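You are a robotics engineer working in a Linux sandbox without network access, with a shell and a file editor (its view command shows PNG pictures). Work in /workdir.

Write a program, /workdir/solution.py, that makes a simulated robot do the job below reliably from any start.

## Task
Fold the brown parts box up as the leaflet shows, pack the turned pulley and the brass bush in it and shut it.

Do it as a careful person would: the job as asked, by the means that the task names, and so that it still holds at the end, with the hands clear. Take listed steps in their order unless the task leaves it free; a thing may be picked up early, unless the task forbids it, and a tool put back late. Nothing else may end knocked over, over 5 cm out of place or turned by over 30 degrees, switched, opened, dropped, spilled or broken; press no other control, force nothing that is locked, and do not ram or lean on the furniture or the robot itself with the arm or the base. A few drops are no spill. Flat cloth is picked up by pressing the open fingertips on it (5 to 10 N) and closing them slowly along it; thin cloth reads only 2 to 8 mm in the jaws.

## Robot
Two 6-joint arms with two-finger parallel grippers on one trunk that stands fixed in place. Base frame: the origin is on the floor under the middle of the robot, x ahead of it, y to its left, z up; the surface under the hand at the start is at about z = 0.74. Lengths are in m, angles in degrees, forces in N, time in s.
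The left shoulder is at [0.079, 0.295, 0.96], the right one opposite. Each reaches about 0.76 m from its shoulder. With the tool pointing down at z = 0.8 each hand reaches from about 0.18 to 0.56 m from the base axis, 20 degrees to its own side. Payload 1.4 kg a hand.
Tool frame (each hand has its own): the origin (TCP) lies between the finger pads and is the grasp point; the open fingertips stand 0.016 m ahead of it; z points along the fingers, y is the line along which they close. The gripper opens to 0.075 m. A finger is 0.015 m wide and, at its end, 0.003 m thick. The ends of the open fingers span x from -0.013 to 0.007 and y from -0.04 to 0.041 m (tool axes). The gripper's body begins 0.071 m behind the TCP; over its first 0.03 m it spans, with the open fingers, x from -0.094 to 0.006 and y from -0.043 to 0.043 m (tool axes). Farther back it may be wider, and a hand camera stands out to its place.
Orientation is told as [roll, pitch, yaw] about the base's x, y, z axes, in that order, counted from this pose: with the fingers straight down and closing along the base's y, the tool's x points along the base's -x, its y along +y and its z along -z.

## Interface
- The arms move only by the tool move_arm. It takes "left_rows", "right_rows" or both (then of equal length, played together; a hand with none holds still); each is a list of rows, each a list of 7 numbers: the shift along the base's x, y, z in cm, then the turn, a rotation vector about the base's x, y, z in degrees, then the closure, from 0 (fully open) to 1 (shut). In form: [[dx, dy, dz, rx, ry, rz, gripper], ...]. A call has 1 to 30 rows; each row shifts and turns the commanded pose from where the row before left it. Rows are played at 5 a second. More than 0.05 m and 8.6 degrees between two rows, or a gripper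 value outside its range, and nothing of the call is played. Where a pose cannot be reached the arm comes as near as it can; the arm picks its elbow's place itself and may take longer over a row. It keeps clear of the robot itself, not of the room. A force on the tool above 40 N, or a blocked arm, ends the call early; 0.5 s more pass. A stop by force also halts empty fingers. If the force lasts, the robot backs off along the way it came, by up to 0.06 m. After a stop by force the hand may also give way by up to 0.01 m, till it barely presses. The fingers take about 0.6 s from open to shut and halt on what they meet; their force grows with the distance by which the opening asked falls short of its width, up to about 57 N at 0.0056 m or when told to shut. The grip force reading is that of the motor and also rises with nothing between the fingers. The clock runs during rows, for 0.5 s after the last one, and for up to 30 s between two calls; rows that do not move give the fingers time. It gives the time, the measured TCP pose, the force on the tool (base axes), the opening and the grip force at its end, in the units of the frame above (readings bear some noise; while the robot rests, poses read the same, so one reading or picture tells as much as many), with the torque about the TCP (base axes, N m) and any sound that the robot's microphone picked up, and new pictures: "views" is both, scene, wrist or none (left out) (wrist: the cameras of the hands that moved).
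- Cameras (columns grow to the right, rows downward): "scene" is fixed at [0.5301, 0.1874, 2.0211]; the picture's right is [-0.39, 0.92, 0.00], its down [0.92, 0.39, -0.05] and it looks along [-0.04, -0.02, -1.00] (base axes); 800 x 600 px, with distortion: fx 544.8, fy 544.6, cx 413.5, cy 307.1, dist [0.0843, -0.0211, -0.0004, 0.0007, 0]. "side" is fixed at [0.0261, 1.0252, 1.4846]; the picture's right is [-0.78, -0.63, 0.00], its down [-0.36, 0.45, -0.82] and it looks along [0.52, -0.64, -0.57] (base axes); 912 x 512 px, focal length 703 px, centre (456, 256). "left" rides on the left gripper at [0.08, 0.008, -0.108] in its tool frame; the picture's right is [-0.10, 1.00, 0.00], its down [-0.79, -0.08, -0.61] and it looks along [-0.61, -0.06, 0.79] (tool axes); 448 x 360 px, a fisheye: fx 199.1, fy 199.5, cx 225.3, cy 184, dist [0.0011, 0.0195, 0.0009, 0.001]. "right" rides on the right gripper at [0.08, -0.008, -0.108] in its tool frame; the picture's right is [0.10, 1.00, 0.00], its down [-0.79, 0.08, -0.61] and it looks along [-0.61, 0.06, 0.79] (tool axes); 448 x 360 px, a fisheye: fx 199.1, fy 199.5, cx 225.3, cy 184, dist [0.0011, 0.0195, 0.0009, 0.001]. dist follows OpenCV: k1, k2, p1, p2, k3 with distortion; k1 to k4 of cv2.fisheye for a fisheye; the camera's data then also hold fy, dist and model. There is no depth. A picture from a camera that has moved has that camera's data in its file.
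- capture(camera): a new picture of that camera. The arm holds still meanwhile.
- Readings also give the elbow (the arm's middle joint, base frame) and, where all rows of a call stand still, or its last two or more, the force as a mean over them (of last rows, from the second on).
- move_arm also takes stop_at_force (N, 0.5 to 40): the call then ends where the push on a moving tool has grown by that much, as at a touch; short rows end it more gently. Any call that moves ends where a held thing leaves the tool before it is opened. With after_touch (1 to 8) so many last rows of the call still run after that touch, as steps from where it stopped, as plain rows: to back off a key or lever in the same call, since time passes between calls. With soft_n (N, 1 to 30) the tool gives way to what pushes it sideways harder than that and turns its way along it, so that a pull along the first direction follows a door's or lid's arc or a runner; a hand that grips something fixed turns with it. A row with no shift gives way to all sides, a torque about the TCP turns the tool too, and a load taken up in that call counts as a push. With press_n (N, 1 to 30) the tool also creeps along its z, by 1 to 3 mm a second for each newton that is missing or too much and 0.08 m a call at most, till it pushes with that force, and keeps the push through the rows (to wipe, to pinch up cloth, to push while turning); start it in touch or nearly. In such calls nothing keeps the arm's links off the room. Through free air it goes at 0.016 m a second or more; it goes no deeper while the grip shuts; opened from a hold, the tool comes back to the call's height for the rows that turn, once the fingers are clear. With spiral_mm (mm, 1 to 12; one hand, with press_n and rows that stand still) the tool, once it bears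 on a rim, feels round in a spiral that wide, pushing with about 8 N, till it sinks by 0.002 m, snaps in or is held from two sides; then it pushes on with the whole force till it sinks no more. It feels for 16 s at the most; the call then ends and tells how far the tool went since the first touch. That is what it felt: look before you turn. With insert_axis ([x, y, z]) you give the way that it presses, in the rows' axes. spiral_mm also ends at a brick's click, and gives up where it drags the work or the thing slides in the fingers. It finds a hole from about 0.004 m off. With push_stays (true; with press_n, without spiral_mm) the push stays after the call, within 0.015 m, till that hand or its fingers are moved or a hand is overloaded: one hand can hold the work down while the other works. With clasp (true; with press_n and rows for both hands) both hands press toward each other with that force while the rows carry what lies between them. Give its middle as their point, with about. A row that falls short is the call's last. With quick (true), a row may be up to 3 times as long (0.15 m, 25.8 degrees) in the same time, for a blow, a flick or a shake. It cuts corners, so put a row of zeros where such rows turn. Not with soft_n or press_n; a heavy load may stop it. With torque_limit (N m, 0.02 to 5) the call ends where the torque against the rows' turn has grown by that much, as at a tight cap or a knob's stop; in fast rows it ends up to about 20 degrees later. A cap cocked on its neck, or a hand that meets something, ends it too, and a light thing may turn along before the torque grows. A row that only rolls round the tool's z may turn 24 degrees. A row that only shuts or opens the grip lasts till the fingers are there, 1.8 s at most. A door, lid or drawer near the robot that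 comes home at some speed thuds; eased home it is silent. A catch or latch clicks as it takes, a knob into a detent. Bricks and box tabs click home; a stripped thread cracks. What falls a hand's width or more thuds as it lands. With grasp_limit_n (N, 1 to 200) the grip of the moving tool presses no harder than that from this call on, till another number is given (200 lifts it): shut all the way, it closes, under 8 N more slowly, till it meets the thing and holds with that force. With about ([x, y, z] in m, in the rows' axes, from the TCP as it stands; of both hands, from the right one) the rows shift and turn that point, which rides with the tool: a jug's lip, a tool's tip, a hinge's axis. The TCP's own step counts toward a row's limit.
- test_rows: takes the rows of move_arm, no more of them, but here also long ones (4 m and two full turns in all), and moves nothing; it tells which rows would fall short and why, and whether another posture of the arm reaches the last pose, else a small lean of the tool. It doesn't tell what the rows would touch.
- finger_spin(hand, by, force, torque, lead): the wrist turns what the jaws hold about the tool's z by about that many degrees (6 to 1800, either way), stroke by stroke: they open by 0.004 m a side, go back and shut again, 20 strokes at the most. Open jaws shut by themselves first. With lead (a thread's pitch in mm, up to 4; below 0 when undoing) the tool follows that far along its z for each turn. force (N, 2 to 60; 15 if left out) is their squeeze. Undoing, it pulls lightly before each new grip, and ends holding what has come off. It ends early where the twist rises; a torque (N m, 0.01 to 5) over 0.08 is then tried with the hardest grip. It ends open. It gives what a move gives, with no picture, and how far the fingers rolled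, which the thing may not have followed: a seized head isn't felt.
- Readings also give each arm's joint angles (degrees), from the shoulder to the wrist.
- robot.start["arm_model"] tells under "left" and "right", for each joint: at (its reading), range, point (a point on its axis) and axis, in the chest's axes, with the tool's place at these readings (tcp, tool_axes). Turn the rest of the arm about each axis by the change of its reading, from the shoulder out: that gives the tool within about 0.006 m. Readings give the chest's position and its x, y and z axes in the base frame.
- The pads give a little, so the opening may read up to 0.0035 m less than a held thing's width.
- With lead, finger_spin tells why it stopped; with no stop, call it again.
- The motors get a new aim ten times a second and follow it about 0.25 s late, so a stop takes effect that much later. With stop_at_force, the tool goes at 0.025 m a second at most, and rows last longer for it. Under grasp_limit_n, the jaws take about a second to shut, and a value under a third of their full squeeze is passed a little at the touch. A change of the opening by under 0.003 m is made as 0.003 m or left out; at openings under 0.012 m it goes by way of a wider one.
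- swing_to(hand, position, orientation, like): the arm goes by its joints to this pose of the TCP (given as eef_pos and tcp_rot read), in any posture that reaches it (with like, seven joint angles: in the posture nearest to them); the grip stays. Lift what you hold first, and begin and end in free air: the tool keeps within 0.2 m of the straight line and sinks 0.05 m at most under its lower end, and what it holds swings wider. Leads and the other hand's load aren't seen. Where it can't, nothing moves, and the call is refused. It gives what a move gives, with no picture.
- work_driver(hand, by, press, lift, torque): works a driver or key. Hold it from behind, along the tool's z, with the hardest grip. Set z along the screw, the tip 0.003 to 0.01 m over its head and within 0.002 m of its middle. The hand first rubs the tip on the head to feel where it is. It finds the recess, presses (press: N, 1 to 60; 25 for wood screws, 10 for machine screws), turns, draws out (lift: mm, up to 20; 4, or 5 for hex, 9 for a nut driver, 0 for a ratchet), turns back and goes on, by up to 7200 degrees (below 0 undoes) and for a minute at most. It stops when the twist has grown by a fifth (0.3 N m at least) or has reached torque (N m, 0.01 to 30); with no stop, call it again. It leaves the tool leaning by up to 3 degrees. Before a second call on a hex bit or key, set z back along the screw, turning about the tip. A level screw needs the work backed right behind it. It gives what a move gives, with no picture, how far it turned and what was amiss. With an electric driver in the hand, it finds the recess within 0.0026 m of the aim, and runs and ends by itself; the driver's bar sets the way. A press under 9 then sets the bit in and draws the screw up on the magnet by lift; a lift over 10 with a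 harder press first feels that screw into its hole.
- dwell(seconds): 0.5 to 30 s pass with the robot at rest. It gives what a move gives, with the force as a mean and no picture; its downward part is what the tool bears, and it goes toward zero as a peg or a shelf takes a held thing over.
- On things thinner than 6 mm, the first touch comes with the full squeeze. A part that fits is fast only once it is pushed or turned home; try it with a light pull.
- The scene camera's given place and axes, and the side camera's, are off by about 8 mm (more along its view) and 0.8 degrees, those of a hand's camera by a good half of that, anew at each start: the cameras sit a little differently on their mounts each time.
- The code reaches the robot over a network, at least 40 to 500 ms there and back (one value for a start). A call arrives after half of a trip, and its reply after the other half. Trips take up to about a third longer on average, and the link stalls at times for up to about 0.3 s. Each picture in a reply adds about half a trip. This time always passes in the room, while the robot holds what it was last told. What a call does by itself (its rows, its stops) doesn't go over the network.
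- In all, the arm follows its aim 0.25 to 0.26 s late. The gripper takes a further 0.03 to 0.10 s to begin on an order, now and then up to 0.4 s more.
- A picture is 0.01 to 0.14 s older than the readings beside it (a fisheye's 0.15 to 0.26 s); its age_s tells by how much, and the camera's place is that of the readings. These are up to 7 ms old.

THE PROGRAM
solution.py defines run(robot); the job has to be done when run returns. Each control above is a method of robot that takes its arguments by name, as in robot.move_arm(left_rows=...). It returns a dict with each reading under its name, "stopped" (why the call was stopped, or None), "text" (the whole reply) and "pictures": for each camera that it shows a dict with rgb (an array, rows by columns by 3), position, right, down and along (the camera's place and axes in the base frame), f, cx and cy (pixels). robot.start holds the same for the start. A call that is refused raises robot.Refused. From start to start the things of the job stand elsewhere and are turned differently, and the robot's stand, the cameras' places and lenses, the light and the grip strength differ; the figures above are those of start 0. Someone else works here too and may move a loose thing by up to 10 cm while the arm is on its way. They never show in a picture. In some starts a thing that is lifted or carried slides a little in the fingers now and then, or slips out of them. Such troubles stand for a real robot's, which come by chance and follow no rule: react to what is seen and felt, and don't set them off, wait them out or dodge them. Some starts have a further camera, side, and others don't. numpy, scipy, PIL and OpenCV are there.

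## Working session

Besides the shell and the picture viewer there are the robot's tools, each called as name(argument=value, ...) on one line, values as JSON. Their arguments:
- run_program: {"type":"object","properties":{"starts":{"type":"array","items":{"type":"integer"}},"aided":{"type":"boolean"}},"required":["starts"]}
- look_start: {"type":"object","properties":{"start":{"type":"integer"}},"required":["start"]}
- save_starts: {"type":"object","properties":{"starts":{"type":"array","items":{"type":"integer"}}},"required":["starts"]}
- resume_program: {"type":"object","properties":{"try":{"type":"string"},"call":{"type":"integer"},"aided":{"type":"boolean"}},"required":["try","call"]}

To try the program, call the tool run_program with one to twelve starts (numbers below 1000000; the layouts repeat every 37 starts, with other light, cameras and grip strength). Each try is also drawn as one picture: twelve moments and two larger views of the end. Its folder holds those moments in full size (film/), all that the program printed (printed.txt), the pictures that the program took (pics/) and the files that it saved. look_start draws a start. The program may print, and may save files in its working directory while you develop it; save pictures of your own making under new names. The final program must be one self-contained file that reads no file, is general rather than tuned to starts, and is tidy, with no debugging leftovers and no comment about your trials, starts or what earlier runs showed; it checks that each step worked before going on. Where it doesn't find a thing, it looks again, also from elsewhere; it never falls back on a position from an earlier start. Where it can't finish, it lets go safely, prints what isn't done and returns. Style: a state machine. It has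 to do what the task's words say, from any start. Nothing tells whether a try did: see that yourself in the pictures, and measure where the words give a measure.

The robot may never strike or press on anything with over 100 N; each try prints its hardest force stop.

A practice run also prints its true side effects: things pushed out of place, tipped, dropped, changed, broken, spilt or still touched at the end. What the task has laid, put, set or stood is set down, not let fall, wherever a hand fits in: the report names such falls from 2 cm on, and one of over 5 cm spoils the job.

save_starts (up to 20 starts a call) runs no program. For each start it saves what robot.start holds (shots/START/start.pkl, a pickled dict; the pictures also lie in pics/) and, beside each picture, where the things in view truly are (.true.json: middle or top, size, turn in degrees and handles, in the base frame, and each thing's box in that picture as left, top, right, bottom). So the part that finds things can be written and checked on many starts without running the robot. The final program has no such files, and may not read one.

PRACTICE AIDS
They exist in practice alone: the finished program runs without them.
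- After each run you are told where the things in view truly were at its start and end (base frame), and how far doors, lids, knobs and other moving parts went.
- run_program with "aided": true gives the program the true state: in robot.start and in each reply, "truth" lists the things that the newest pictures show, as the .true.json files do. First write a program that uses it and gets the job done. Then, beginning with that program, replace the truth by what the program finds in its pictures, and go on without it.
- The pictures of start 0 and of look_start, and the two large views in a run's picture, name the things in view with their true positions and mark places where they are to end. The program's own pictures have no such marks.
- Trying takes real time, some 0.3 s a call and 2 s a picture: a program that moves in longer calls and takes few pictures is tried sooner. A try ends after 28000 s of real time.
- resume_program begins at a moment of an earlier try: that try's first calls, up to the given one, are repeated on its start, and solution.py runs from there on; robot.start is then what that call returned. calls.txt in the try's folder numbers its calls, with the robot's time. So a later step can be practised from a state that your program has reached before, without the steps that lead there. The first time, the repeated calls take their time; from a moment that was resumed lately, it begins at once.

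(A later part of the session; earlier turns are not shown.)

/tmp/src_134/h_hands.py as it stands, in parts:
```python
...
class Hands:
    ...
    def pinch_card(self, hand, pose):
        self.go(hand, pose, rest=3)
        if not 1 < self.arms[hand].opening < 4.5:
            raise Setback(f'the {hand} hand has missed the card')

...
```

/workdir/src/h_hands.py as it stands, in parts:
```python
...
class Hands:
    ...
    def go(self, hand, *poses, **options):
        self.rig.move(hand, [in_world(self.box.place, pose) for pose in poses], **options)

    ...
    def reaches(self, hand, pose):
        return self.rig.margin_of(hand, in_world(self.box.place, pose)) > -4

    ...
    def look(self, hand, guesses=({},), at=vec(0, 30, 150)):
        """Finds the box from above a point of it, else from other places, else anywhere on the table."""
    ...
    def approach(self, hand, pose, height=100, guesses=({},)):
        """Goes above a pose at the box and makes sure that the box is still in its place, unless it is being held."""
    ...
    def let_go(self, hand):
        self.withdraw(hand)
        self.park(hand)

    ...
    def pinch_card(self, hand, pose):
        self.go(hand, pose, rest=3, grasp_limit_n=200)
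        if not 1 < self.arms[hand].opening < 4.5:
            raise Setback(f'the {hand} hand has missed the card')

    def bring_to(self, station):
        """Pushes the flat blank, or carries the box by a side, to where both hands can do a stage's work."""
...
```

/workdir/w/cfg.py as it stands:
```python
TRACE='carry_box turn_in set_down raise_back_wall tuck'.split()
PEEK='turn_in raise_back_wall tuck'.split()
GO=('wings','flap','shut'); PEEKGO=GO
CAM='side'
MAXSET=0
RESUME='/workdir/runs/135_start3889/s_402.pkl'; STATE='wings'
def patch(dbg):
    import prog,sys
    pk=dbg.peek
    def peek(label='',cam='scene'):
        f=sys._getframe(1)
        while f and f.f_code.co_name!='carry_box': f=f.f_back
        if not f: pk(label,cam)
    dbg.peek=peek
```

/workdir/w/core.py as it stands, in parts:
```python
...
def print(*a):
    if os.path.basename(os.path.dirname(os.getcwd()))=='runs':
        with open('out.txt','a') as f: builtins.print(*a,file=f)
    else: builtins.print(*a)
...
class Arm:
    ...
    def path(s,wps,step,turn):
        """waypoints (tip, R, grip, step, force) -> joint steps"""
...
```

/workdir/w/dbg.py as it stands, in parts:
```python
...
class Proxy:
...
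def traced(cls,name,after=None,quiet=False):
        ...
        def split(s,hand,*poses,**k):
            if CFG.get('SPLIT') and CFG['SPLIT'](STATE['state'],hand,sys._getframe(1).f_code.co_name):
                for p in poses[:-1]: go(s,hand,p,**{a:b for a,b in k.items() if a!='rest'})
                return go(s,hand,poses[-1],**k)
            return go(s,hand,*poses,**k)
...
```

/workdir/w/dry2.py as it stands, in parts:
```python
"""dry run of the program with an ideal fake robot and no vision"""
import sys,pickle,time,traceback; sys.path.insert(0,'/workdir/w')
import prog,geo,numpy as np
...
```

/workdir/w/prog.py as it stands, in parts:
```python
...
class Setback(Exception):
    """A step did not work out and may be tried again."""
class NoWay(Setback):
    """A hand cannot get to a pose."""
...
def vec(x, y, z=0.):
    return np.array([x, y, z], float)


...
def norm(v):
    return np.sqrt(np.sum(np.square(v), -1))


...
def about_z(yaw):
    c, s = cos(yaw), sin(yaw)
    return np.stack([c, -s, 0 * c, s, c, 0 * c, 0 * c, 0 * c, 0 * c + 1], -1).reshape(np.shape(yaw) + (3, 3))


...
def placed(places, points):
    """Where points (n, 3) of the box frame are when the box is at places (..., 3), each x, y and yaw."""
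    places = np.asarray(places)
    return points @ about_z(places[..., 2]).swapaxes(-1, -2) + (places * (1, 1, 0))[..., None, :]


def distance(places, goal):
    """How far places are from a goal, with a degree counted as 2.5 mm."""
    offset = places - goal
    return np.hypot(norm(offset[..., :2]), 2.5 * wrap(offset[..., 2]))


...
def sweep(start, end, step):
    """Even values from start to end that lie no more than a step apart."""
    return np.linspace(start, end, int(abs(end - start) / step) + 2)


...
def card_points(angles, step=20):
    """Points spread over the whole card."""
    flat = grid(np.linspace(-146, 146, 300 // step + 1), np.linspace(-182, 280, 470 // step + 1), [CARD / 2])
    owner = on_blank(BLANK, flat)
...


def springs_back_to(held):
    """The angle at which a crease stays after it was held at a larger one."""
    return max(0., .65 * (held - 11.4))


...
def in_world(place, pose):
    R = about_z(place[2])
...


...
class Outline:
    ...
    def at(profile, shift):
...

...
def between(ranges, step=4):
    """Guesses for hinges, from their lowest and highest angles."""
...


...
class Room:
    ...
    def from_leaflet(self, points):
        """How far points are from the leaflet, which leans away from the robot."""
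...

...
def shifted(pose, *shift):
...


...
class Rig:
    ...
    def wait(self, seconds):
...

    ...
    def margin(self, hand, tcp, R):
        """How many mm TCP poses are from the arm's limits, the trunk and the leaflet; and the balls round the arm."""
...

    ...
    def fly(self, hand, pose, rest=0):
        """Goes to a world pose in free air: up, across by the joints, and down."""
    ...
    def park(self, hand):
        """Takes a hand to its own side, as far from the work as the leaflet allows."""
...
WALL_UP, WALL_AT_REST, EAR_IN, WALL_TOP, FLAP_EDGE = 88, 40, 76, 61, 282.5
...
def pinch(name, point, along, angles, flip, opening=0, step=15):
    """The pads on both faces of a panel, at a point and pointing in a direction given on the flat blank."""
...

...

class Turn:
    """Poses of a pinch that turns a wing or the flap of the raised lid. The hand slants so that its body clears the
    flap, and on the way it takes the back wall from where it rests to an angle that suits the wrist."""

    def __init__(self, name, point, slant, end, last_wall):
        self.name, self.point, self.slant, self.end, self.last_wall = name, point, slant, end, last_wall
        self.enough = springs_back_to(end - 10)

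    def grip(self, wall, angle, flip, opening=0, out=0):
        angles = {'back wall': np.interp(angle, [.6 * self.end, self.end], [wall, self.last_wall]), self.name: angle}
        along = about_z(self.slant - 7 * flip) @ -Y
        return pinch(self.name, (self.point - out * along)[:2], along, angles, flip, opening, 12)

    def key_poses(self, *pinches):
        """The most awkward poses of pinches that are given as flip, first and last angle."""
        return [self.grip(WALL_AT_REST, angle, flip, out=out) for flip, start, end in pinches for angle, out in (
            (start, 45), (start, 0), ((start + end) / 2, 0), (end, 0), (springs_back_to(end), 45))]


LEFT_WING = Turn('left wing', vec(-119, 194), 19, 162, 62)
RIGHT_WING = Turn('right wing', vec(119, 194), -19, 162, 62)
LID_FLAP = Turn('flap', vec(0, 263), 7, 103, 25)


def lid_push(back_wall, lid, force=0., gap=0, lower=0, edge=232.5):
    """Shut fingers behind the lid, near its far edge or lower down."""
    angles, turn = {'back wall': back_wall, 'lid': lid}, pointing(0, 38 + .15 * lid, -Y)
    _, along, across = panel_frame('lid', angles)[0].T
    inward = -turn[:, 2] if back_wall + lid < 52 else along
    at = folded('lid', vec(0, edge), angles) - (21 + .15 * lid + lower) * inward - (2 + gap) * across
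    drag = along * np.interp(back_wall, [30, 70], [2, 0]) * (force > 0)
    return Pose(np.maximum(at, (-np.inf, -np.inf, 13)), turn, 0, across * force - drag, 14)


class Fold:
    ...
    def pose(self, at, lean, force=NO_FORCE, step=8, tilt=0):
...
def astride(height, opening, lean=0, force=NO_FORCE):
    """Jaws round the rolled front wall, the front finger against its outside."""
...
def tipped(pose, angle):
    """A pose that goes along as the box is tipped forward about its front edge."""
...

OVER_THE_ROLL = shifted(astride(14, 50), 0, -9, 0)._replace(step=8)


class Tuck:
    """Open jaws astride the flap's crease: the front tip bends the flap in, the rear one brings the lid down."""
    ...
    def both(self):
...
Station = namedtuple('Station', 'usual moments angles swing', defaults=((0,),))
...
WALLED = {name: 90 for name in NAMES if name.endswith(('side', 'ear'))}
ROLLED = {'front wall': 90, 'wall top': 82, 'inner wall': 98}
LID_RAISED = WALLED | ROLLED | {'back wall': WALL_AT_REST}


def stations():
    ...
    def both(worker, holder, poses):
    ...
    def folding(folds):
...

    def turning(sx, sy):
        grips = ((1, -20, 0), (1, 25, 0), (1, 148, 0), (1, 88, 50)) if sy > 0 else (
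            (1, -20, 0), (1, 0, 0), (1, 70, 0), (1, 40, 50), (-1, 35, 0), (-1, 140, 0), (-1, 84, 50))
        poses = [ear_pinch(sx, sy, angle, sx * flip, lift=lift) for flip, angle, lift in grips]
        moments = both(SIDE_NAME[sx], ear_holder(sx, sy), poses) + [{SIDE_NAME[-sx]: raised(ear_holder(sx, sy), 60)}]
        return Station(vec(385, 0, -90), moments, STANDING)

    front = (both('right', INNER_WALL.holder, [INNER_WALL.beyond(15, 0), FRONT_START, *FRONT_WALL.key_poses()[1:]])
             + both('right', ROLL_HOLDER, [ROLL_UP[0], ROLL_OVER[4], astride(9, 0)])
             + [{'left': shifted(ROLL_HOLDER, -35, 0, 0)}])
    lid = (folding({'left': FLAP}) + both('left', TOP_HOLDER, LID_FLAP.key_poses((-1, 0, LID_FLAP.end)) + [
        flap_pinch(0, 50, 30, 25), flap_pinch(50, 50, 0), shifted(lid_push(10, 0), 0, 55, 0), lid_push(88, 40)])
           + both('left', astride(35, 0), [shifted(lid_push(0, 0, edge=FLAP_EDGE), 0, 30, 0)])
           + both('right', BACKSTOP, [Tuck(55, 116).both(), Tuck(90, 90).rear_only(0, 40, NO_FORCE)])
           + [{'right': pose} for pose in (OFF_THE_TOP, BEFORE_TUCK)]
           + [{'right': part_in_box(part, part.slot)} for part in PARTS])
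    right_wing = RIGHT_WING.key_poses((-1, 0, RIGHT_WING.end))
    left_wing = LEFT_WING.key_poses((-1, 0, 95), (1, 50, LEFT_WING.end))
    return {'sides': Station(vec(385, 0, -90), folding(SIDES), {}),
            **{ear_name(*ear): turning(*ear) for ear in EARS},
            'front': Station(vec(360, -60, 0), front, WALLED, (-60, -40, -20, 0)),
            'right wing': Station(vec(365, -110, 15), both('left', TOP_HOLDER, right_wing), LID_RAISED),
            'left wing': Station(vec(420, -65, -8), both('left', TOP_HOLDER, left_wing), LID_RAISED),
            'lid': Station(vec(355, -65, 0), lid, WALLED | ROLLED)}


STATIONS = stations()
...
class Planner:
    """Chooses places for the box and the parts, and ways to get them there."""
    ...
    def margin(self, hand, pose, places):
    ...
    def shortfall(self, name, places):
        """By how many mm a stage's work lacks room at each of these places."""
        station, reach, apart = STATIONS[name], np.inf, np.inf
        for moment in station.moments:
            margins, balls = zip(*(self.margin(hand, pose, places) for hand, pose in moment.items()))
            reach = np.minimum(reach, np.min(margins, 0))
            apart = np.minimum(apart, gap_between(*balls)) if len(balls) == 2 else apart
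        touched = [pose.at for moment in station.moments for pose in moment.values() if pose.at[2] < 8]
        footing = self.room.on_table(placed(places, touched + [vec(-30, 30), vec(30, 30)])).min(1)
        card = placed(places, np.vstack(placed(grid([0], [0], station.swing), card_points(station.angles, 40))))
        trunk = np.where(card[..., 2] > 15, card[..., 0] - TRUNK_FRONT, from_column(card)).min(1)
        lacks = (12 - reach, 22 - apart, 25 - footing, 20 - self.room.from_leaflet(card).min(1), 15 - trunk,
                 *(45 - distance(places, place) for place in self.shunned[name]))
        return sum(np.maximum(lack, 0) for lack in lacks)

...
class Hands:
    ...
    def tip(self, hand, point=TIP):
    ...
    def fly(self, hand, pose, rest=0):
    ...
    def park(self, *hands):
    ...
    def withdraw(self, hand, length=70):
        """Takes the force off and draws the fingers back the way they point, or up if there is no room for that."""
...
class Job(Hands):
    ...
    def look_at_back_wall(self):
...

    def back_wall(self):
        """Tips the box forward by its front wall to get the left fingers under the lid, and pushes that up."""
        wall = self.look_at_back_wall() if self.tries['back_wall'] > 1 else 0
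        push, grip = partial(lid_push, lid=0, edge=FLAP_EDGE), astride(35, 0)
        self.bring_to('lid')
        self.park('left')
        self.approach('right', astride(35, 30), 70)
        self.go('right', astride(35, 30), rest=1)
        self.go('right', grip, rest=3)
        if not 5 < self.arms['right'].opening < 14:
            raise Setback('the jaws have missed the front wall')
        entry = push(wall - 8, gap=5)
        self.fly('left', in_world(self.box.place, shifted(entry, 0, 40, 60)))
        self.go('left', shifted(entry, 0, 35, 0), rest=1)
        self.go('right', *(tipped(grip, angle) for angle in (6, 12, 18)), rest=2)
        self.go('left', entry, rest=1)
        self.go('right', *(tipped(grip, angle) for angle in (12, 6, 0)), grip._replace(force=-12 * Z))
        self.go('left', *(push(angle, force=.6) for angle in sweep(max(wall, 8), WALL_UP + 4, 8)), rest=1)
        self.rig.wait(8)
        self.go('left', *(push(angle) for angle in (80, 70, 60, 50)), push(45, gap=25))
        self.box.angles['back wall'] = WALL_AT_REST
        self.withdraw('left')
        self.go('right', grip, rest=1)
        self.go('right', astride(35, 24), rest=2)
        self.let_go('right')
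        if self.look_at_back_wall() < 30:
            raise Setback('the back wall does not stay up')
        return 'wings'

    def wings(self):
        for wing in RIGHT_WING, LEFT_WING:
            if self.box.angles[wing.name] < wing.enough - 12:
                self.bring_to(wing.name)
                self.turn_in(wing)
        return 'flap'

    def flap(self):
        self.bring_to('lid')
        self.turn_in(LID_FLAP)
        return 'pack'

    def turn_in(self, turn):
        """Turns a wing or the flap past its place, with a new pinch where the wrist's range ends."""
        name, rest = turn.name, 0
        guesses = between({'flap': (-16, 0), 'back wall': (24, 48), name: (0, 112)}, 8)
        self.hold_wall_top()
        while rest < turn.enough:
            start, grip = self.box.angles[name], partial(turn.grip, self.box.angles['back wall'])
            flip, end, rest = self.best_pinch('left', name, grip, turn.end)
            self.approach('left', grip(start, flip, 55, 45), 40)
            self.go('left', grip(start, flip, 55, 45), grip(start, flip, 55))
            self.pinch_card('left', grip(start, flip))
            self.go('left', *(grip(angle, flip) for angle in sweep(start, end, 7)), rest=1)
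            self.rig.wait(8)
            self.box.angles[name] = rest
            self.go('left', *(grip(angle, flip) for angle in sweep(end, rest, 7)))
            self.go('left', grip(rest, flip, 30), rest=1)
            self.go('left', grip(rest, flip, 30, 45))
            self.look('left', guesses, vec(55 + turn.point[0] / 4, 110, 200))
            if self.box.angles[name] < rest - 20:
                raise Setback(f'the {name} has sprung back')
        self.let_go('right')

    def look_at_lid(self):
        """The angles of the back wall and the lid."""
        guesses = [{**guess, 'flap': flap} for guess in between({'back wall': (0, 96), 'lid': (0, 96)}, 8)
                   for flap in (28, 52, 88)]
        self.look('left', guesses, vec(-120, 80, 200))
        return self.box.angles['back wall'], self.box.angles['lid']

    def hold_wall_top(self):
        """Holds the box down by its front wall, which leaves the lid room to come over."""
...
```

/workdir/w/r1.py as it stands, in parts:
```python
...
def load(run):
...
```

```bash
cd /workdir && cp /tmp/src_134/h_hands.py src/h_hands.py && cat > /tmp/e4.py <<'EOF'
import sys; sys.path.insert(0,'/workdir/w'); from ed import *
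sub('h',"        self.go(hand, pose, rest=3)\n        if not 1 <","        self.go(hand, pose, rest=3, grasp_limit_n=200)\n        if not 1 <")
cut('f',"class Turn:","def lid_push(",'''class Turn:
    """Poses of a pinch that turns a wing or the flap of the raised lid. The hand slants so that its body clears the
    flap, and on the way it takes the back wall from where it rests to an angle that suits the wrist."""

    def __init__(self, name, point, slant, flip, start, end, last_wall):
        self.name, self.point, self.along, self.flip = name, point, about_z(slant) @ -Y, flip
        self.start, self.end, self.rest, self.last_wall = start, end, springs_back_to(end), last_wall

    def grip(self, wall, angle, opening=0, out=0):
        angles = {'back wall': np.interp(angle, [self.rest, self.end], [wall, self.last_wall]), self.name: angle}
        return pinch(self.name, (self.point - out * self.along)[:2], self.along, angles, self.flip, opening, 12)

    def key_poses(self):
        return [self.grip(WALL_AT_REST, angle, out=out) for angle, out in (
            (self.start, 45), (self.start, 0), (self.rest, 0), (self.end, 0), (self.rest, 45))]


# The wrist's range is too short for the left wing, which takes two pinches.
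WINGS = (Turn('right wing', vec(119, 194), -12, -1, 0, 162, 62),
         Turn('left wing', vec(-119, 194), 26, -1, 0, 98, 38),
         Turn('left wing', vec(-119, 194), 12, 1, 50, 162, 62))
LID_FLAP = Turn('flap', vec(0, 263), 14, -1, 0, 103, 25)


''')
sub('g',"LID_FLAP.key_poses((-1, 0, LID_FLAP.end)) + [","LID_FLAP.key_poses() + [")
sub('g','''    right_wing = RIGHT_WING.key_poses((-1, 0, RIGHT_WING.end))
    left_wing = LEFT_WING.key_poses((-1, 0, 95), (1, 50, LEFT_WING.end))
''','')
sub('g','''            'right wing': Station(vec(365, -110, 15), both('left', TOP_HOLDER, right_wing), LID_RAISED),
            'left wing': Station(vec(420, -65, -8), both('left', TOP_HOLDER, left_wing), LID_RAISED),
''','''            'right wing': pinching('right wing', vec(365, -110, 15)),
            'left wing': pinching('left wing', vec(430, -65, -8)),
''')
sub('g','''    front = (both(''','''    def pinching(name, usual):
        poses = [pose for turn in WINGS if turn.name == name for pose in turn.key_poses()]
        return Station(usual, both('left', TOP_HOLDER, poses), WALLED | ROLLED | {'back wall': WALL_AT_REST})

    front = (both(''')
sub('g',"LID_RAISED = WALLED | ROLLED | {'back wall': WALL_AT_REST}\n","")
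cut('j',"    def wings(self):","    def look_at_lid(self):",'''    def wings(self):
        for turn in WINGS:
            if self.box.angles[turn.name] < turn.rest - 18:
                self.bring_to(turn.name)
                self.turn_in(turn)
        return 'flap'

    def flap(self):
        self.bring_to('lid')
        self.turn_in(LID_FLAP)
        return 'pack'

    def turn_in(self, turn):
        """Turns a wing or the flap past its place, and looks at the result."""
        start, grip = self.box.angles[turn.name], partial(turn.grip, self.box.angles['back wall'])
        way = [angle for angle in sweep(start, turn.end, 5) if self.reaches('left', grip(angle))]
        if not way or way[0] != start or way[-1] < turn.end - 8:
            raise NoWay(f'the left hand cannot turn the {turn.name}')
        self.hold_wall_top()
        self.approach('left', grip(start, 55, 45), 40)
        self.go('left', grip(start, 55, 45), grip(start, 55))
        self.pinch_card('left', grip(start))
        self.go('left', *map(grip, way), rest=1)
        self.rig.wait(8)
        self.box.angles[turn.name] = turn.rest
        self.go('left', *map(grip, sweep(way[-1], turn.rest, 7)))
        self.go('left', grip(turn.rest, 30), rest=1)
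        self.go('left', grip(turn.rest, 30, 45))
        self.let_go('right')
        guesses = between({'flap': (-16, 0), 'back wall': (24, 48), turn.name: (0, 112)}, 8)
        self.look('left', guesses, vec(55 + turn.point[0] / 4, 110, 200))
        if self.box.angles[turn.name] < turn.rest - 18:
            raise Setback(f'the {turn.name} has sprung back')

''')
EOF
python3 /tmp/e4.py; ./build; time w/dryall 40
```

```text
1 LOW l body turn_ear:1679 ears:1964 -4; l body turn_ear:1682 ears:1964 -4;
2 LOW l body turn_ear:1679 ears:1964 -3; l body turn_ear:1682 ears:1964 -3;
5 LOW r body turn_ear:1679 ears:1964 -4; r body turn_ear:1682 ears:1964 -4;
9 LOW r body turn_ear:1679 ears:1964 -4; r body turn_ear:1682 ears:1964 -4;
11 LOW l body turn_ear:1679 ears:1964 -4; l body turn_ear:1682 ears:1964 -4;
13 LOW r body turn_ear:1679 ears:1964 -3; r body turn_ear:1682 ears:1964 -3;
19 LOW l body turn_ear:1679 ears:1964 -4; l body turn_ear:1682 ears:1964 -4;
26 LOW r body turn_ear:1679 ears:1964 -4; r body turn_ear:1682 ears:1964 -4;
28 LOW r body turn_ear:1679 ears:1964 -4; r body turn_ear:1682 ears:1964 -4;
29 LEAFLET 38 [385. -20. -90.] carries 1
29 [ 380. -40. -109.] 3 1 t393 ears the left hand finds no free way @1864 ears:1964 turn_ear:1665 hold:1534 approach:1526 fly:1470 fly:969
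31 LOW l body turn_ear:1679 ears:1964 -4; l body turn_ear:1682 ears:1964 -4;
32 LEAFLET -9 [ 360. -100. -10.] carries 9
35 LOW r body turn_ear:1679 ears:1964 -4; r body turn_ear:1682 ears:1964 -4;
real	7m2.715s
user	12m22.550s
sys	0m38.199s
```

```bash
cd /workdir && (python3 w/dry2.py 131_3914 v > /tmp/d1 2>&1 & python3 w/dry2.py 131_3917 v > /tmp/d2 2>&1; wait); for f in /tmp/d1 /tmp/d2; do sed -n '/^back_wall/,$p' $f | sed 's/array//g' | cut -c1-700; done
```

```text
back_wall 840 340 (57, ['withdraw:1550', 'let_go:1553', 'roll:2026'])
carry_box [335. -65.  10.]
wings 916 370 (50, ['back_wall:2088'])
carry_box [ 345. -210.   25.]
carry_box [ 424. -113.   -6.]
carry_box [ 430. -105.   -8.]
flap 1144 457 (120, ['turn_in:2122', 'wings:2104'])
carry_box [335. -65.  10.]
pack 1213 485 (100, ['turn_in:2122', 'flap:2109'])
check_lid 1300 533 (245, ['park:997', 'park:1475', 'find:1705'])
shut 1308 536 (160, ['fly:1470', 'look:1497', 'look_at_lid:2138'])
check_lid 1379 566 (17, ['shut:2231'])
The box is folded, packed and shut.
29 LEAFLET 8 [360. -80.   0.] carries 7
29 LOW l body back_wall:2084 -8; l body carry_box:1585 bring_to:1605 -4; l body carry_box:1587 bring_to:1605 -4; r body come_down:1543 set_down:1811 -8; r body set_down:1812 pack:2191 -10; r body set_down:1815 pack:2191 -9;
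29 [ 394.  -34. -108.] 2 7 t1390  set p [ 460. -360.] set b [ 350. -390.] set p [299. -68.] set b [364. -57.]
{'sides': (([345., -40., -90.]), ([0.])), 'right front ear': (([385., -20., -90.]), ([0.])), 'right back ear': (([385.,   0., -90.]), ([0.])), 'left front ear': (([385.,   0., -90.]), ([0.])), 'left back ear': (([365., -20., -90.]), ([0.])), 'front': (([360., -80.,   0.]), ([0.])), 'right wing': (([ 345., -210.,   25.]), ([0.])), 'left wing': (([ 430., -105.,   -8.]), ([0.])), 'lid': (([335., -65.,  10.]), ([11.35150371]))}
back_wall 873 367 (52, ['withdraw:1550', 'let_go:1553', 'roll:2026'])
carry_box [355. -65.   0.]
wings 946 397 (56, ['back_wall:2088'])
carry_box [ 365. -110.   25.]
carry_box [430. -65.  -8.]
flap 1145 472 (149, ['turn_in:2122', 'wings:2104'])
carry_box [355. -65.   0.]
pack 1211 500 (40, ['carry_box:1588', 'bring_to:1605', 'flap:2108'])
check_lid 1297 548 (244, ['park:997', 'park:1475', 'find:1705'])
shut 1304 551 (189, ['fly:1470', 'look:1497', 'look_at_lid:2138'])
check_lid 1375 581 (14, ['shut:2229'])
The box is folded, packed and shut.
32 LEAFLET -3 [385.   0. -90.] carries 8
32 [ 349.   83. -154.] 3 8 t1386  set p [ 500. -310.] set b [ 310. -460.] set p [319. -62.] set b [385. -62.]
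{'sides': (([365.,   0., -90.]), ([0.])), 'right front ear': (([385.,   0., -80.]), ([0.])), 'right back ear': (([385.,   0., -90.]), ([0.])), 'left front ear': (([385.,   0., -90.]), ([0.])), 'left back ear': (([365., -20., -80.]), ([0.])), 'front': (([360., -80., -10.]), ([0.])), 'right wing': (([ 365., -110.,   25.]), ([0.])), 'left wing': (([430., -65.,  -8.]), ([0.])), 'lid': (([355., -65.,   0.]), ([0.]))}
```

```bash
cd /workdir && grep -h "carry_box" runs/131_start3914/out.txt | cut -c1-80; cat > w/r7.py <<'EOF'
from r1 import *
job,c=load('/workdir/runs/131_start3914'); print(job.planner.places['lid']); P=Planner(job.rig,job.room)
for name,pl in [('lid',p) for p in (vec(335,-65,10),vec(355,-85,0),vec(355,-105,0),vec(355,-105,10),vec(355,-145,10))]+[('right wing',p) for p in (vec(365,-110,15),vec(345,-130,15),vec(345,-150,25))]:
    st=STATIONS[name]
    print(name,pl,P.shortfall(name,pl[None]).round(),[min(int(P.margin(h,p,pl[None])[0][0]) for h,p in m.items()) for m in st.moments])
EOF
python3 w/r7.py
```

```text
 158  356.0 carry_box [385.0 -20.0 -90.0]
 279  658.8 carry_box [360.0 -80.0 0.0]
 399  896.6 carry_box [265.0 -60.0 -100.0]
 461 1051.3 carry_box [355.0 -165.0 10.0]
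[ 355. -165.   10.]
lid [335. -65.  10.] [11.] [7, 7, 7, 10, 65, 37, 82, 23, 51, 8, 48, 5, 85, 1, 46, 46, 91, 64, 0, 65]
lid [355. -85.   0.] [58.] [-36, -46, -23, -14, 5, -15, 73, 30, 56, -46, 39, -46, 87, -46, 86, 86, 89, 82, 18, 84]
lid [ 355. -105.    0.] [58.] [-15, -46, 4, 13, 5, -5, 79, 17, 50, -46, 32, -46, 87, -46, 86, 86, 89, 73, 18, 84]
lid [ 355. -105.   10.] [25.] [15, -13, 13, 21, 65, 41, 71, -1, 41, 7, 32, -13, 99, 7, 66, 66, 67, 42, 20, 85]
lid [ 355. -145.   10.] [42.] [21, 13, 43, 44, 65, 41, 58, -29, 28, 15, 16, -3, 99, -3, 66, 66, 50, 26, 20, 85]
right wing [ 365. -110.   15.] [72.] [-49, -60, 46, 50, 53]
right wing [ 345. -130.   15.] [61.] [-49, -49, 72, 62, 75]
right wing [ 345. -150.   25.] [45.] [-33, -9, 60, 52, 60]
```

```bash
cd /workdir && cat > /tmp/e5.py <<'EOF'
import sys; sys.path.insert(0,'/workdir/w'); from ed import *
sub('f',"""WINGS = (Turn('right wing'""","""TURNS = (Turn('right wing'""")
sub('f',"""12, 1, 50, 162, 62))
LID_FLAP = Turn('flap', vec(0, 263), 14, -1, 0, 103, 25)
""","""12, 1, 50, 162, 62),
         Turn('flap', vec(0, 263), 14, -1, 0, 103, 25))
""")
sub('g',"LID_FLAP.key_poses() + [","[")
sub('g',"for turn in WINGS if","for turn in TURNS if")
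sub('g',"""           + both('left', astride(35, 0), [shifted(lid_push(0, 0, edge=FLAP_EDGE), 0, 30, 0)])
""","")
sub('g',"""    lid = (folding(""","""    back = both('left', ON_THE_ROLL, [shifted(UNDER_THE_FLAP, 0, 35, z) for z in (0, 60)]
                + [lid_push(angle, 0, edge=FLAP_EDGE) for angle in (30, WALL_UP)])
    lid = (folding(""")
sub('g',"""            'right wing': pinching""","""            'back wall': Station(vec(355, -65, 0), back, WALLED | ROLLED),
            'right wing': pinching""")
sub('g',"""            'lid': Station""","""            'flap': pinching('flap', vec(355, -65, 0)),
            'lid': Station""")
sub('f',"""OVER_THE_ROLL = shifted(astride(14, 50), 0, -9, 0)._replace(step=8)
""","""OVER_THE_ROLL = shifted(astride(14, 50), 0, -9, 0)._replace(step=8)
ON_THE_ROLL = astride(35, 0)
UNDER_THE_FLAP = lid_push(0, 0, gap=5, edge=FLAP_EDGE)
""")
cut('j',"    def back_wall(self):","    def turn_in(self, turn):",'''    def back_wall(self):
        """Tips the box forward by its front wall to get the left fingers under the lid, and pushes that up."""
        wall = self.look_at_back_wall() if self.tries['back_wall'] > 1 else 0
        push = partial(lid_push, lid=0, edge=FLAP_EDGE)
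        self.bring_to('back wall')
        self.park('left')
        self.approach('right', astride(35, 30), 70)
        self.go('right', astride(35, 30), rest=1)
        self.go('right', ON_THE_ROLL, rest=3)
        if not 5 < self.arms['right'].opening < 14:
            raise Setback('the jaws have missed the front wall')
        entry = push(wall - 8, gap=5) if wall > 10 else UNDER_THE_FLAP
        self.fly('left', in_world(self.box.place, shifted(entry, 0, 35, 60)))
        self.go('left', shifted(entry, 0, 35, 0), rest=1)
        self.go('right', *(tipped(ON_THE_ROLL, angle) for angle in (6, 12, 18)), rest=2)
        self.go('left', entry, rest=1)
        self.go('right', *(tipped(ON_THE_ROLL, angle) for angle in (12, 6, 0)), ON_THE_ROLL._replace(force=-12 * Z))
        self.go('left', *(push(angle, force=.6) for angle in sweep(max(wall, 8), WALL_UP + 6, 8)), rest=1)
        self.rig.wait(8)
        self.go('left', *(push(angle) for angle in (80, 70, 60, 50)), push(45, gap=25))
        self.box.angles['back wall'] = WALL_AT_REST
        self.withdraw('left')
        self.go('right', ON_THE_ROLL, rest=1)
        self.go('right', astride(35, 24), rest=2)
        self.let_go('right')
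        if self.look_at_back_wall() < 30:
            raise Setback('the back wall does not stay up')
        return 'wings_and_flap'

    def wings_and_flap(self):
        for turn in TURNS:
            if self.box.angles[turn.name] < turn.rest - 18:
                self.bring_to(turn.name)
                if self.turn_in(turn) < turn.rest - 18:
                    raise Setback(f'the {turn.name} has sprung back')
        return 'pack'

''')
sub('j',"""        if self.box.angles[turn.name] < turn.rest - 18:
            raise Setback(f'the {turn.name} has sprung back')

    def look_at_lid""","""        return self.box.angles[turn.name]

    def look_at_lid""")
EOF
python3 /tmp/e5.py; ./build;  (python3 w/dry2.py 131_3914 v > /tmp/d1 2>&1 & python3 w/dry2.py 131_3917 v > /tmp/d2 2>&1; wait); for f in /tmp/d1 /tmp/d2; do sed -n '/^back_wall/,$p' $f | sed 's/array//g' | cut -c1-700; done
cat > w/cfg_full.py <<'EOF'
TRACE='push_blank carry_box poke fold_over turn_ear turn_in pick set_down back_off raise_back_wall tuck seat_tabs'.split()
PEEK='poke turn_ear fold_over raise_back_wall set_down tuck'.split()
GO=('shut','roll','back_wall','wings_and_flap'); PEEKGO=()
CAM='scene'
MAXSET=6
def patch(dbg):
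    import prog
    dbg.traced(prog.Job,'hold',after=lambda s,res,hand,pose,*a,**k: pose.at[2]>50 and dbg.log('HOLD',dbg.STATE['state'],pose.at,s.tip(hand)-pose.at,'op',s.arms[hand].opening),quiet=True)
    dbg.traced(prog.Rig,'wait',after=lambda s,res,t: t==8 and dbg.STATE['state'] in('back_wall','wings_and_flap') and dbg.peek('held'),quiet=True)
EOF
cp w/cfg_full.py w/cfg.py
```

```text
back_wall 840 340 (57, ['withdraw:1555', 'let_go:1558', 'roll:2031'])
carry_box [355. -25.  10.]
wings_and_flap 918 370 (44, ['back_wall:2093'])
carry_box [ 345. -210.   25.]
carry_box [ 424. -113.   -6.]
carry_box [ 430. -105.   -8.]
carry_box [355. -65.  10.]
pack 1217 485 (106, ['turn_in:2123', 'wings_and_flap:2109'])
carry_box [ 355. -165.   10.]
check_lid 1324 544 (271, ['fly:1475', 'approach:1531', 'carry_box:1587'])
shut 1333 547 (135, ['fly:1475', 'look:1502', 'look_at_lid:2138'])
check_lid 1406 577 (14, ['shut:2231'])
The box is folded, packed and shut.
29 LEAFLET -7 [355. -25.  10.] carries 8
29 [ 394.  -34. -108.] 2 8 t1420  set p [ 480. -350.] set b [ 320. -400.] set p [ 319. -168.] set b [ 384. -157.]
{'sides': (([345., -40., -90.]), ([0.])), 'right front ear': (([385., -20., -90.]), ([0.])), 'right back ear': (([385.,   0., -90.]), ([0.])), 'left front ear': (([385.,   0., -90.]), ([0.])), 'left back ear': (([365., -20., -90.]), ([0.])), 'front': (([360., -80.,   0.]), ([0.])), 'back wall': (([355., -25.,  10.]), ([1.14835193])), 'right wing': (([ 345., -210.,   25.]), ([0.])), 'left wing': (([ 430., -105.,   -8.]), ([0.])), 'flap': (([355., -65.,  10.]), ([0.])), 'lid': (([ 355., -165.,   10.]), ([6.14319115]))}
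back_wall 873 367 (52, ['withdraw:1555', 'let_go:1558', 'roll:2031'])
carry_box [355. -65.   0.]
wings_and_flap 946 397 (49, ['back_wall:2093'])
carry_box [ 365. -110.   25.]
carry_box [430. -65.  -8.]
carry_box [355. -65.   0.]
pack 1212 500 (40, ['carry_box:1593', 'bring_to:1610', 'wings_and_flap:2108'])
check_lid 1297 548 (244, ['park:997', 'park:1480', 'find:1710'])
shut 1305 551 (189, ['fly:1475', 'look:1502', 'look_at_lid:2138'])
check_lid 1376 581 (14, ['shut:2229'])
The box is folded, packed and shut.
32 LEAFLET -3 [385.   0. -90.] carries 8
32 [ 349.   83. -154.] 3 8 t1386  set p [ 500. -310.] set b [ 310. -460.] set p [319. -62.] set b [385. -62.]
{'sides': (([365.,   0., -90.]), ([0.])), 'right front ear': (([385.,   0., -80.]), ([0.])), 'right back ear': (([385.,   0., -90.]), ([0.])), 'left front ear': (([385.,   0., -90.]), ([0.])), 'left back ear': (([365., -20., -80.]), ([0.])), 'front': (([360., -80., -10.]), ([0.])), 'back wall': (([355., -65.,   0.]), ([0.])), 'right wing': (([ 365., -110.,   25.]), ([0.])), 'left wing': (([430., -65.,  -8.]), ([0.])), 'flap': (([355., -65.,   0.]), ([0.])), 'lid': (([355., -65.,   0.]), ([0.]))}
```

```bash
cd /workdir && cat > w/r7.py <<'EOF'
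from r1 import *
import json
LF=json.load(open('/workdir/w/leaflets.json'))['29']; print(LF)
job,c=load('/workdir/runs/131_start3914'); P=Planner(job.rig,job.room)
def true_gap(pl,angles):
    Q=abs((placed(pl,card_points(angles,10))-vec(*LF[:2]))@about_z(LF[2]))[...,:2]-(210,96.5)
    return (norm(np.maximum(Q,0))+np.minimum(Q.max(-1),0)).min().round()
name='back wall'; st=STATIONS[name]
for pl in [vec(x,y,a) for x in (335,355) for y in (-25,-65,-105,-145,-185,-225) for a in (0,10)]:
    print(pl,P.shortfall(name,pl[None]).round(),[[int(P.margin(h,p,pl[None])[0][0]) for h,p in m.items()] for m in st.moments],job.room.from_leaflet(placed(pl,card_points(st.angles,40))).min().round(),job.room.from_leaflet(placed(pl,card_points(st.angles,10))).min().round(),true_gap(pl,st.angles))
EOF
python3 w/r7.py
```

```text
[524.0, 401.0, -104.0]
[335. -25.   0.] [58.] [[-26, 78], [-16, 78], [-23, 78], [74, 78]] 0.0 0.0 -19.0
[335. -25.  10.] [12.] [[0, 89], [19, 89], [29, 89], [79, 89]] 36.0 20.0 5.0
[335. -65.   0.] [48.] [[-36, 78], [-26, 78], [-33, 78], [110, 78]] 20.0 20.0 -0.0
[335. -65.  10.] [12.] [[0, 89], [19, 89], [17, 89], [115, 89]] 51.0 50.0 26.0
[ 335. -105.    0.] [58.] [[-46, 78], [-33, 78], [-43, 78], [128, 78]] 54.0 54.0 39.0
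[ 335. -105.   10.] [12.] [[0, 89], [19, 89], [27, 89], [148, 89]] 71.0 71.0 46.0
[ 335. -145.    0.] [58.] [[-46, 78], [-43, 78], [-1, 78], [110, 78]] 92.0 92.0 77.0
[ 335. -145.   10.] [12.] [[0, 89], [19, 89], [37, 89], [141, 89]] 103.0 103.0 82.0
[ 335. -185.    0.] [48.] [[-36, 78], [-33, 78], [39, 78], [89, 78]] 132.0 132.0 116.0
[ 335. -185.   10.] [12.] [[0, 89], [19, 89], [41, 89], [119, 89]] 139.0 139.0 121.0
[ 335. -225.    0.] [4.] [[7, 78], [10, 78], [64, 78], [65, 78]] 171.0 171.0 155.0
[ 335. -225.   10.] [12.] [[0, 89], [19, 89], [41, 89], [93, 89]] 175.0 175.0 160.0
[355. -25.   0.] [78.] [[-46, 97], [-36, 97], [-43, 97], [67, 97]] 0.0 0.0 -34.0
[355. -25.  10.] [1.] [[16, 101], [26, 101], [10, 101], [70, 101]] 30.0 10.0 -7.0
[355. -65.   0.] [68.] [[-46, 97], [-46, 97], [-46, 97], [102, 97]] 10.0 10.0 -5.0
[355. -65.  10.] [14.] [[15, 109], [25, 109], [-1, 109], [105, 109]] 32.0 32.0 6.0
[ 355. -105.    0.] [58.] [[-46, 97], [-46, 97], [-46, 97], [113, 97]] 50.0 50.0 34.0
[ 355. -105.   10.] [5.] [[7, 109], [17, 109], [7, 109], [138, 109]] 58.0 58.0 38.0
[ 355. -145.    0.] [58.] [[-46, 97], [-46, 97], [-11, 97], [95, 97]] 90.0 90.0 73.0
[ 355. -145.   10.] [15.] [[-3, 109], [7, 109], [21, 109], [127, 109]] 94.0 94.0 77.0
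[ 355. -185.    0.] [58.] [[-46, 97], [-43, 97], [23, 97], [75, 97]] 130.0 130.0 111.0
[ 355. -185.   10.] [14.] [[-1, 109], [17, 109], [52, 109], [105, 109]] 130.0 130.0 116.0
[ 355. -225.    0.] [7.] [[4, 97], [7, 97], [51, 97], [52, 97]] 168.0 168.0 150.0
[ 355. -225.   10.] [0.] [[20, 109], [31, 109], [52, 109], [81, 109]] 168.0 168.0 155.0
```

```bash
cd /workdir && cat > w/r8.py <<'EOF'
from r1 import *
import json,glob,time
LFS=json.load(open('/workdir/w/leaflets.json'))
cp=prog.card_points
for run in sorted(glob.glob('/workdir/runs/1[23][18]_start3*')):
    try: job,c=load(run)
    except Exception as e: continue
    k=int(run[-4:])%37; LF=LFS.get(str(k))
    def true_gap(pl,angles):
        Q=abs((placed(pl,cp(angles,10))-vec(*LF[:2]))@about_z(LF[2]))[...,:2]-(210,96.5)
        return int((norm(np.maximum(Q,0))+np.minimum(Q.max(-1),0)).min())
    out=[]
    for step in 40,20:
        prog.card_points=lambda a,s=20: cp(a,step if s==40 else s); t=time.time(); out.append(Planner(job.rig,job.room)); t=time.time()-t
    msg=[]
    for n in STATIONS:
        a,b=(P.places[n] for P in out); ga,gb=(true_gap(p,STATIONS[n].angles) if LF else 99 for p in (a,b)); sf=out[1].shortfall(n,b[None])[0]
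        if distance(a,b)>1 or gb<20 or sf>3: msg.append('%s %s(%d)->%s(%d) sf%d'%(n,a.astype(int),ga,b.astype(int),gb,sf))
    print(k,'%.1fs'%t,*msg,flush=True)
EOF
python3 w/r8.py | cut -c1-400
```

```text
22 11.7s
0 10.7s
1 10.7s
2 9.7s
5 9.9s
9 11.1s
11 11.0s
13 11.2s
23 12.7s
29 11.2s front [360 -60   0](-11)->[360 -60   0](-11) sf0 back wall [355 -85  10](19)->[355 -85  10](19) sf1
32 11.6s left wing [430 -65  -8](8)->[430 -65  -8](8) sf0
35 11.6s
36 10.8s
3 10.4s
4 11.6s
6 12.1s
7 10.6s
8 12.2s
10 11.7s
12 12.0s
14 11.7s
15 11.8s
16 11.1s
29 11.8s front [360 -80   0](8)->[360 -80   0](8) sf0 back wall [355 -25  10](-7)->[355 -25  10](-7) sf1 right wing [ 345 -210   25](206)->[ 305 -190   -5](179) sf0 lid [ 355 -165   10](96)->[ 355 -165   10](96) sf5
32 11.3s right front ear [385   0 -80](-3)->[385 -20 -80](16) sf0 left back ear [365 -20 -80](14)->[365 -20 -80](14) sf0 front [360 -80 -10](42)->[340 -80 -10](59) sf0 left wing [430 -65  -8](8)->[430 -65  -8](8) sf0
```

```bash
cd /workdir && cat > /tmp/e6.py <<'EOF'
import sys; sys.path.insert(0,'/workdir/w'); from ed import *
sub('g',"20 - self.room.from_leaflet(card).min(1)","35 - self.room.from_leaflet(card).min(1)")
EOF
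python3 /tmp/e6.py; ./build; sed -i "s/for step in 40,20:/if k not in (29,32,0,6,23,35): continue\n    for step in 40,20:/" w/r8.py; python3 w/r8.py | cut -c1-700
```

```text
0 11.4s
23 10.8s
29 11.8s front [360 -60   0](-11)->[360 -60   0](-11) sf0 back wall [355 -85  10](19)->[355 -85  10](19) sf1
32 11.9s left wing [430 -65  -8](8)->[430 -65  -8](8) sf0
35 12.3s
6 10.7s
29 10.7s back wall [295  -5   0](1)->[295 -25   0](8) sf1 right wing [ 345 -210   25](206)->[ 305 -190   -5](179) sf0 lid [ 355 -165   10](96)->[ 355 -165   10](96) sf5
32 10.8s right front ear [385 -20 -80](16)->[365 -40 -80](34) sf0 left back ear [365 -20 -80](14)->[365 -40 -90](68) sf0 front [ 360 -100  -10](44)->[ 340 -100  -10](64) sf0
```

```bash
cd /workdir && cat > /tmp/e6.py <<'EOF'
import sys; sys.path.insert(0,'/workdir/w'); from ed import *
sub('g',"35 - self.room.from_leaflet(card).min(1)","20 - self.room.from_leaflet(card).min(1)")
EOF
python3 /tmp/e6.py; cp w/cfg_full.py w/cfg.py; ./build; rm -rf /tmp/src_137; cp -r src /tmp/src_137; cat w/sm
```

```text
#!/usr/bin/env python3
"""summary of the last n runs: setbacks, failed looks, stops"""
import sys,glob,re
n=int(sys.argv[1]) if len(sys.argv)>1 else 1
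for d in sorted(glob.glob('/workdir/runs/*'))[-n:]:
    try: L=open(d+'/out.txt').read().splitlines()
    except OSError: print(d,'no log'); continue
    st=[l.split()[-1] for l in L if '=====' in l]
    cnt=lambda k:sum(k in l for l in L)
    print(d[14:],'last',st[-1] if st else '-','push',cnt(' push_blank '),'carry',cnt(' carry_box '),'seat',sum('seat_tabs' in l and 'TRUE' not in l for l in L),'FAIL',cnt(' FAIL '),' '.join(L[-1].split()[:2]),L[-1][L[-1].find('real'):])
    state=''
    for k,l in enumerate(L):
        if '=====' in l: state=l.split()[-1]
        if re.search('SETBACK|STOPPED|CRASH|REFUSED|thud|out of reach',l) and not (state=='roll' and 'held thing' in l):
            print('   ',l.split()[0],state,re.sub(r'enter:\d+ ','',' '.join(l.split()[2:]).replace('; the commanded pose is now the measured one',''))[:170], '>'+' '.join(L[k+1].split()[4:])[:70] if 'SETBACK' in l and k+1<len(L) and 'TRUE' in L[k+1] else '')
```

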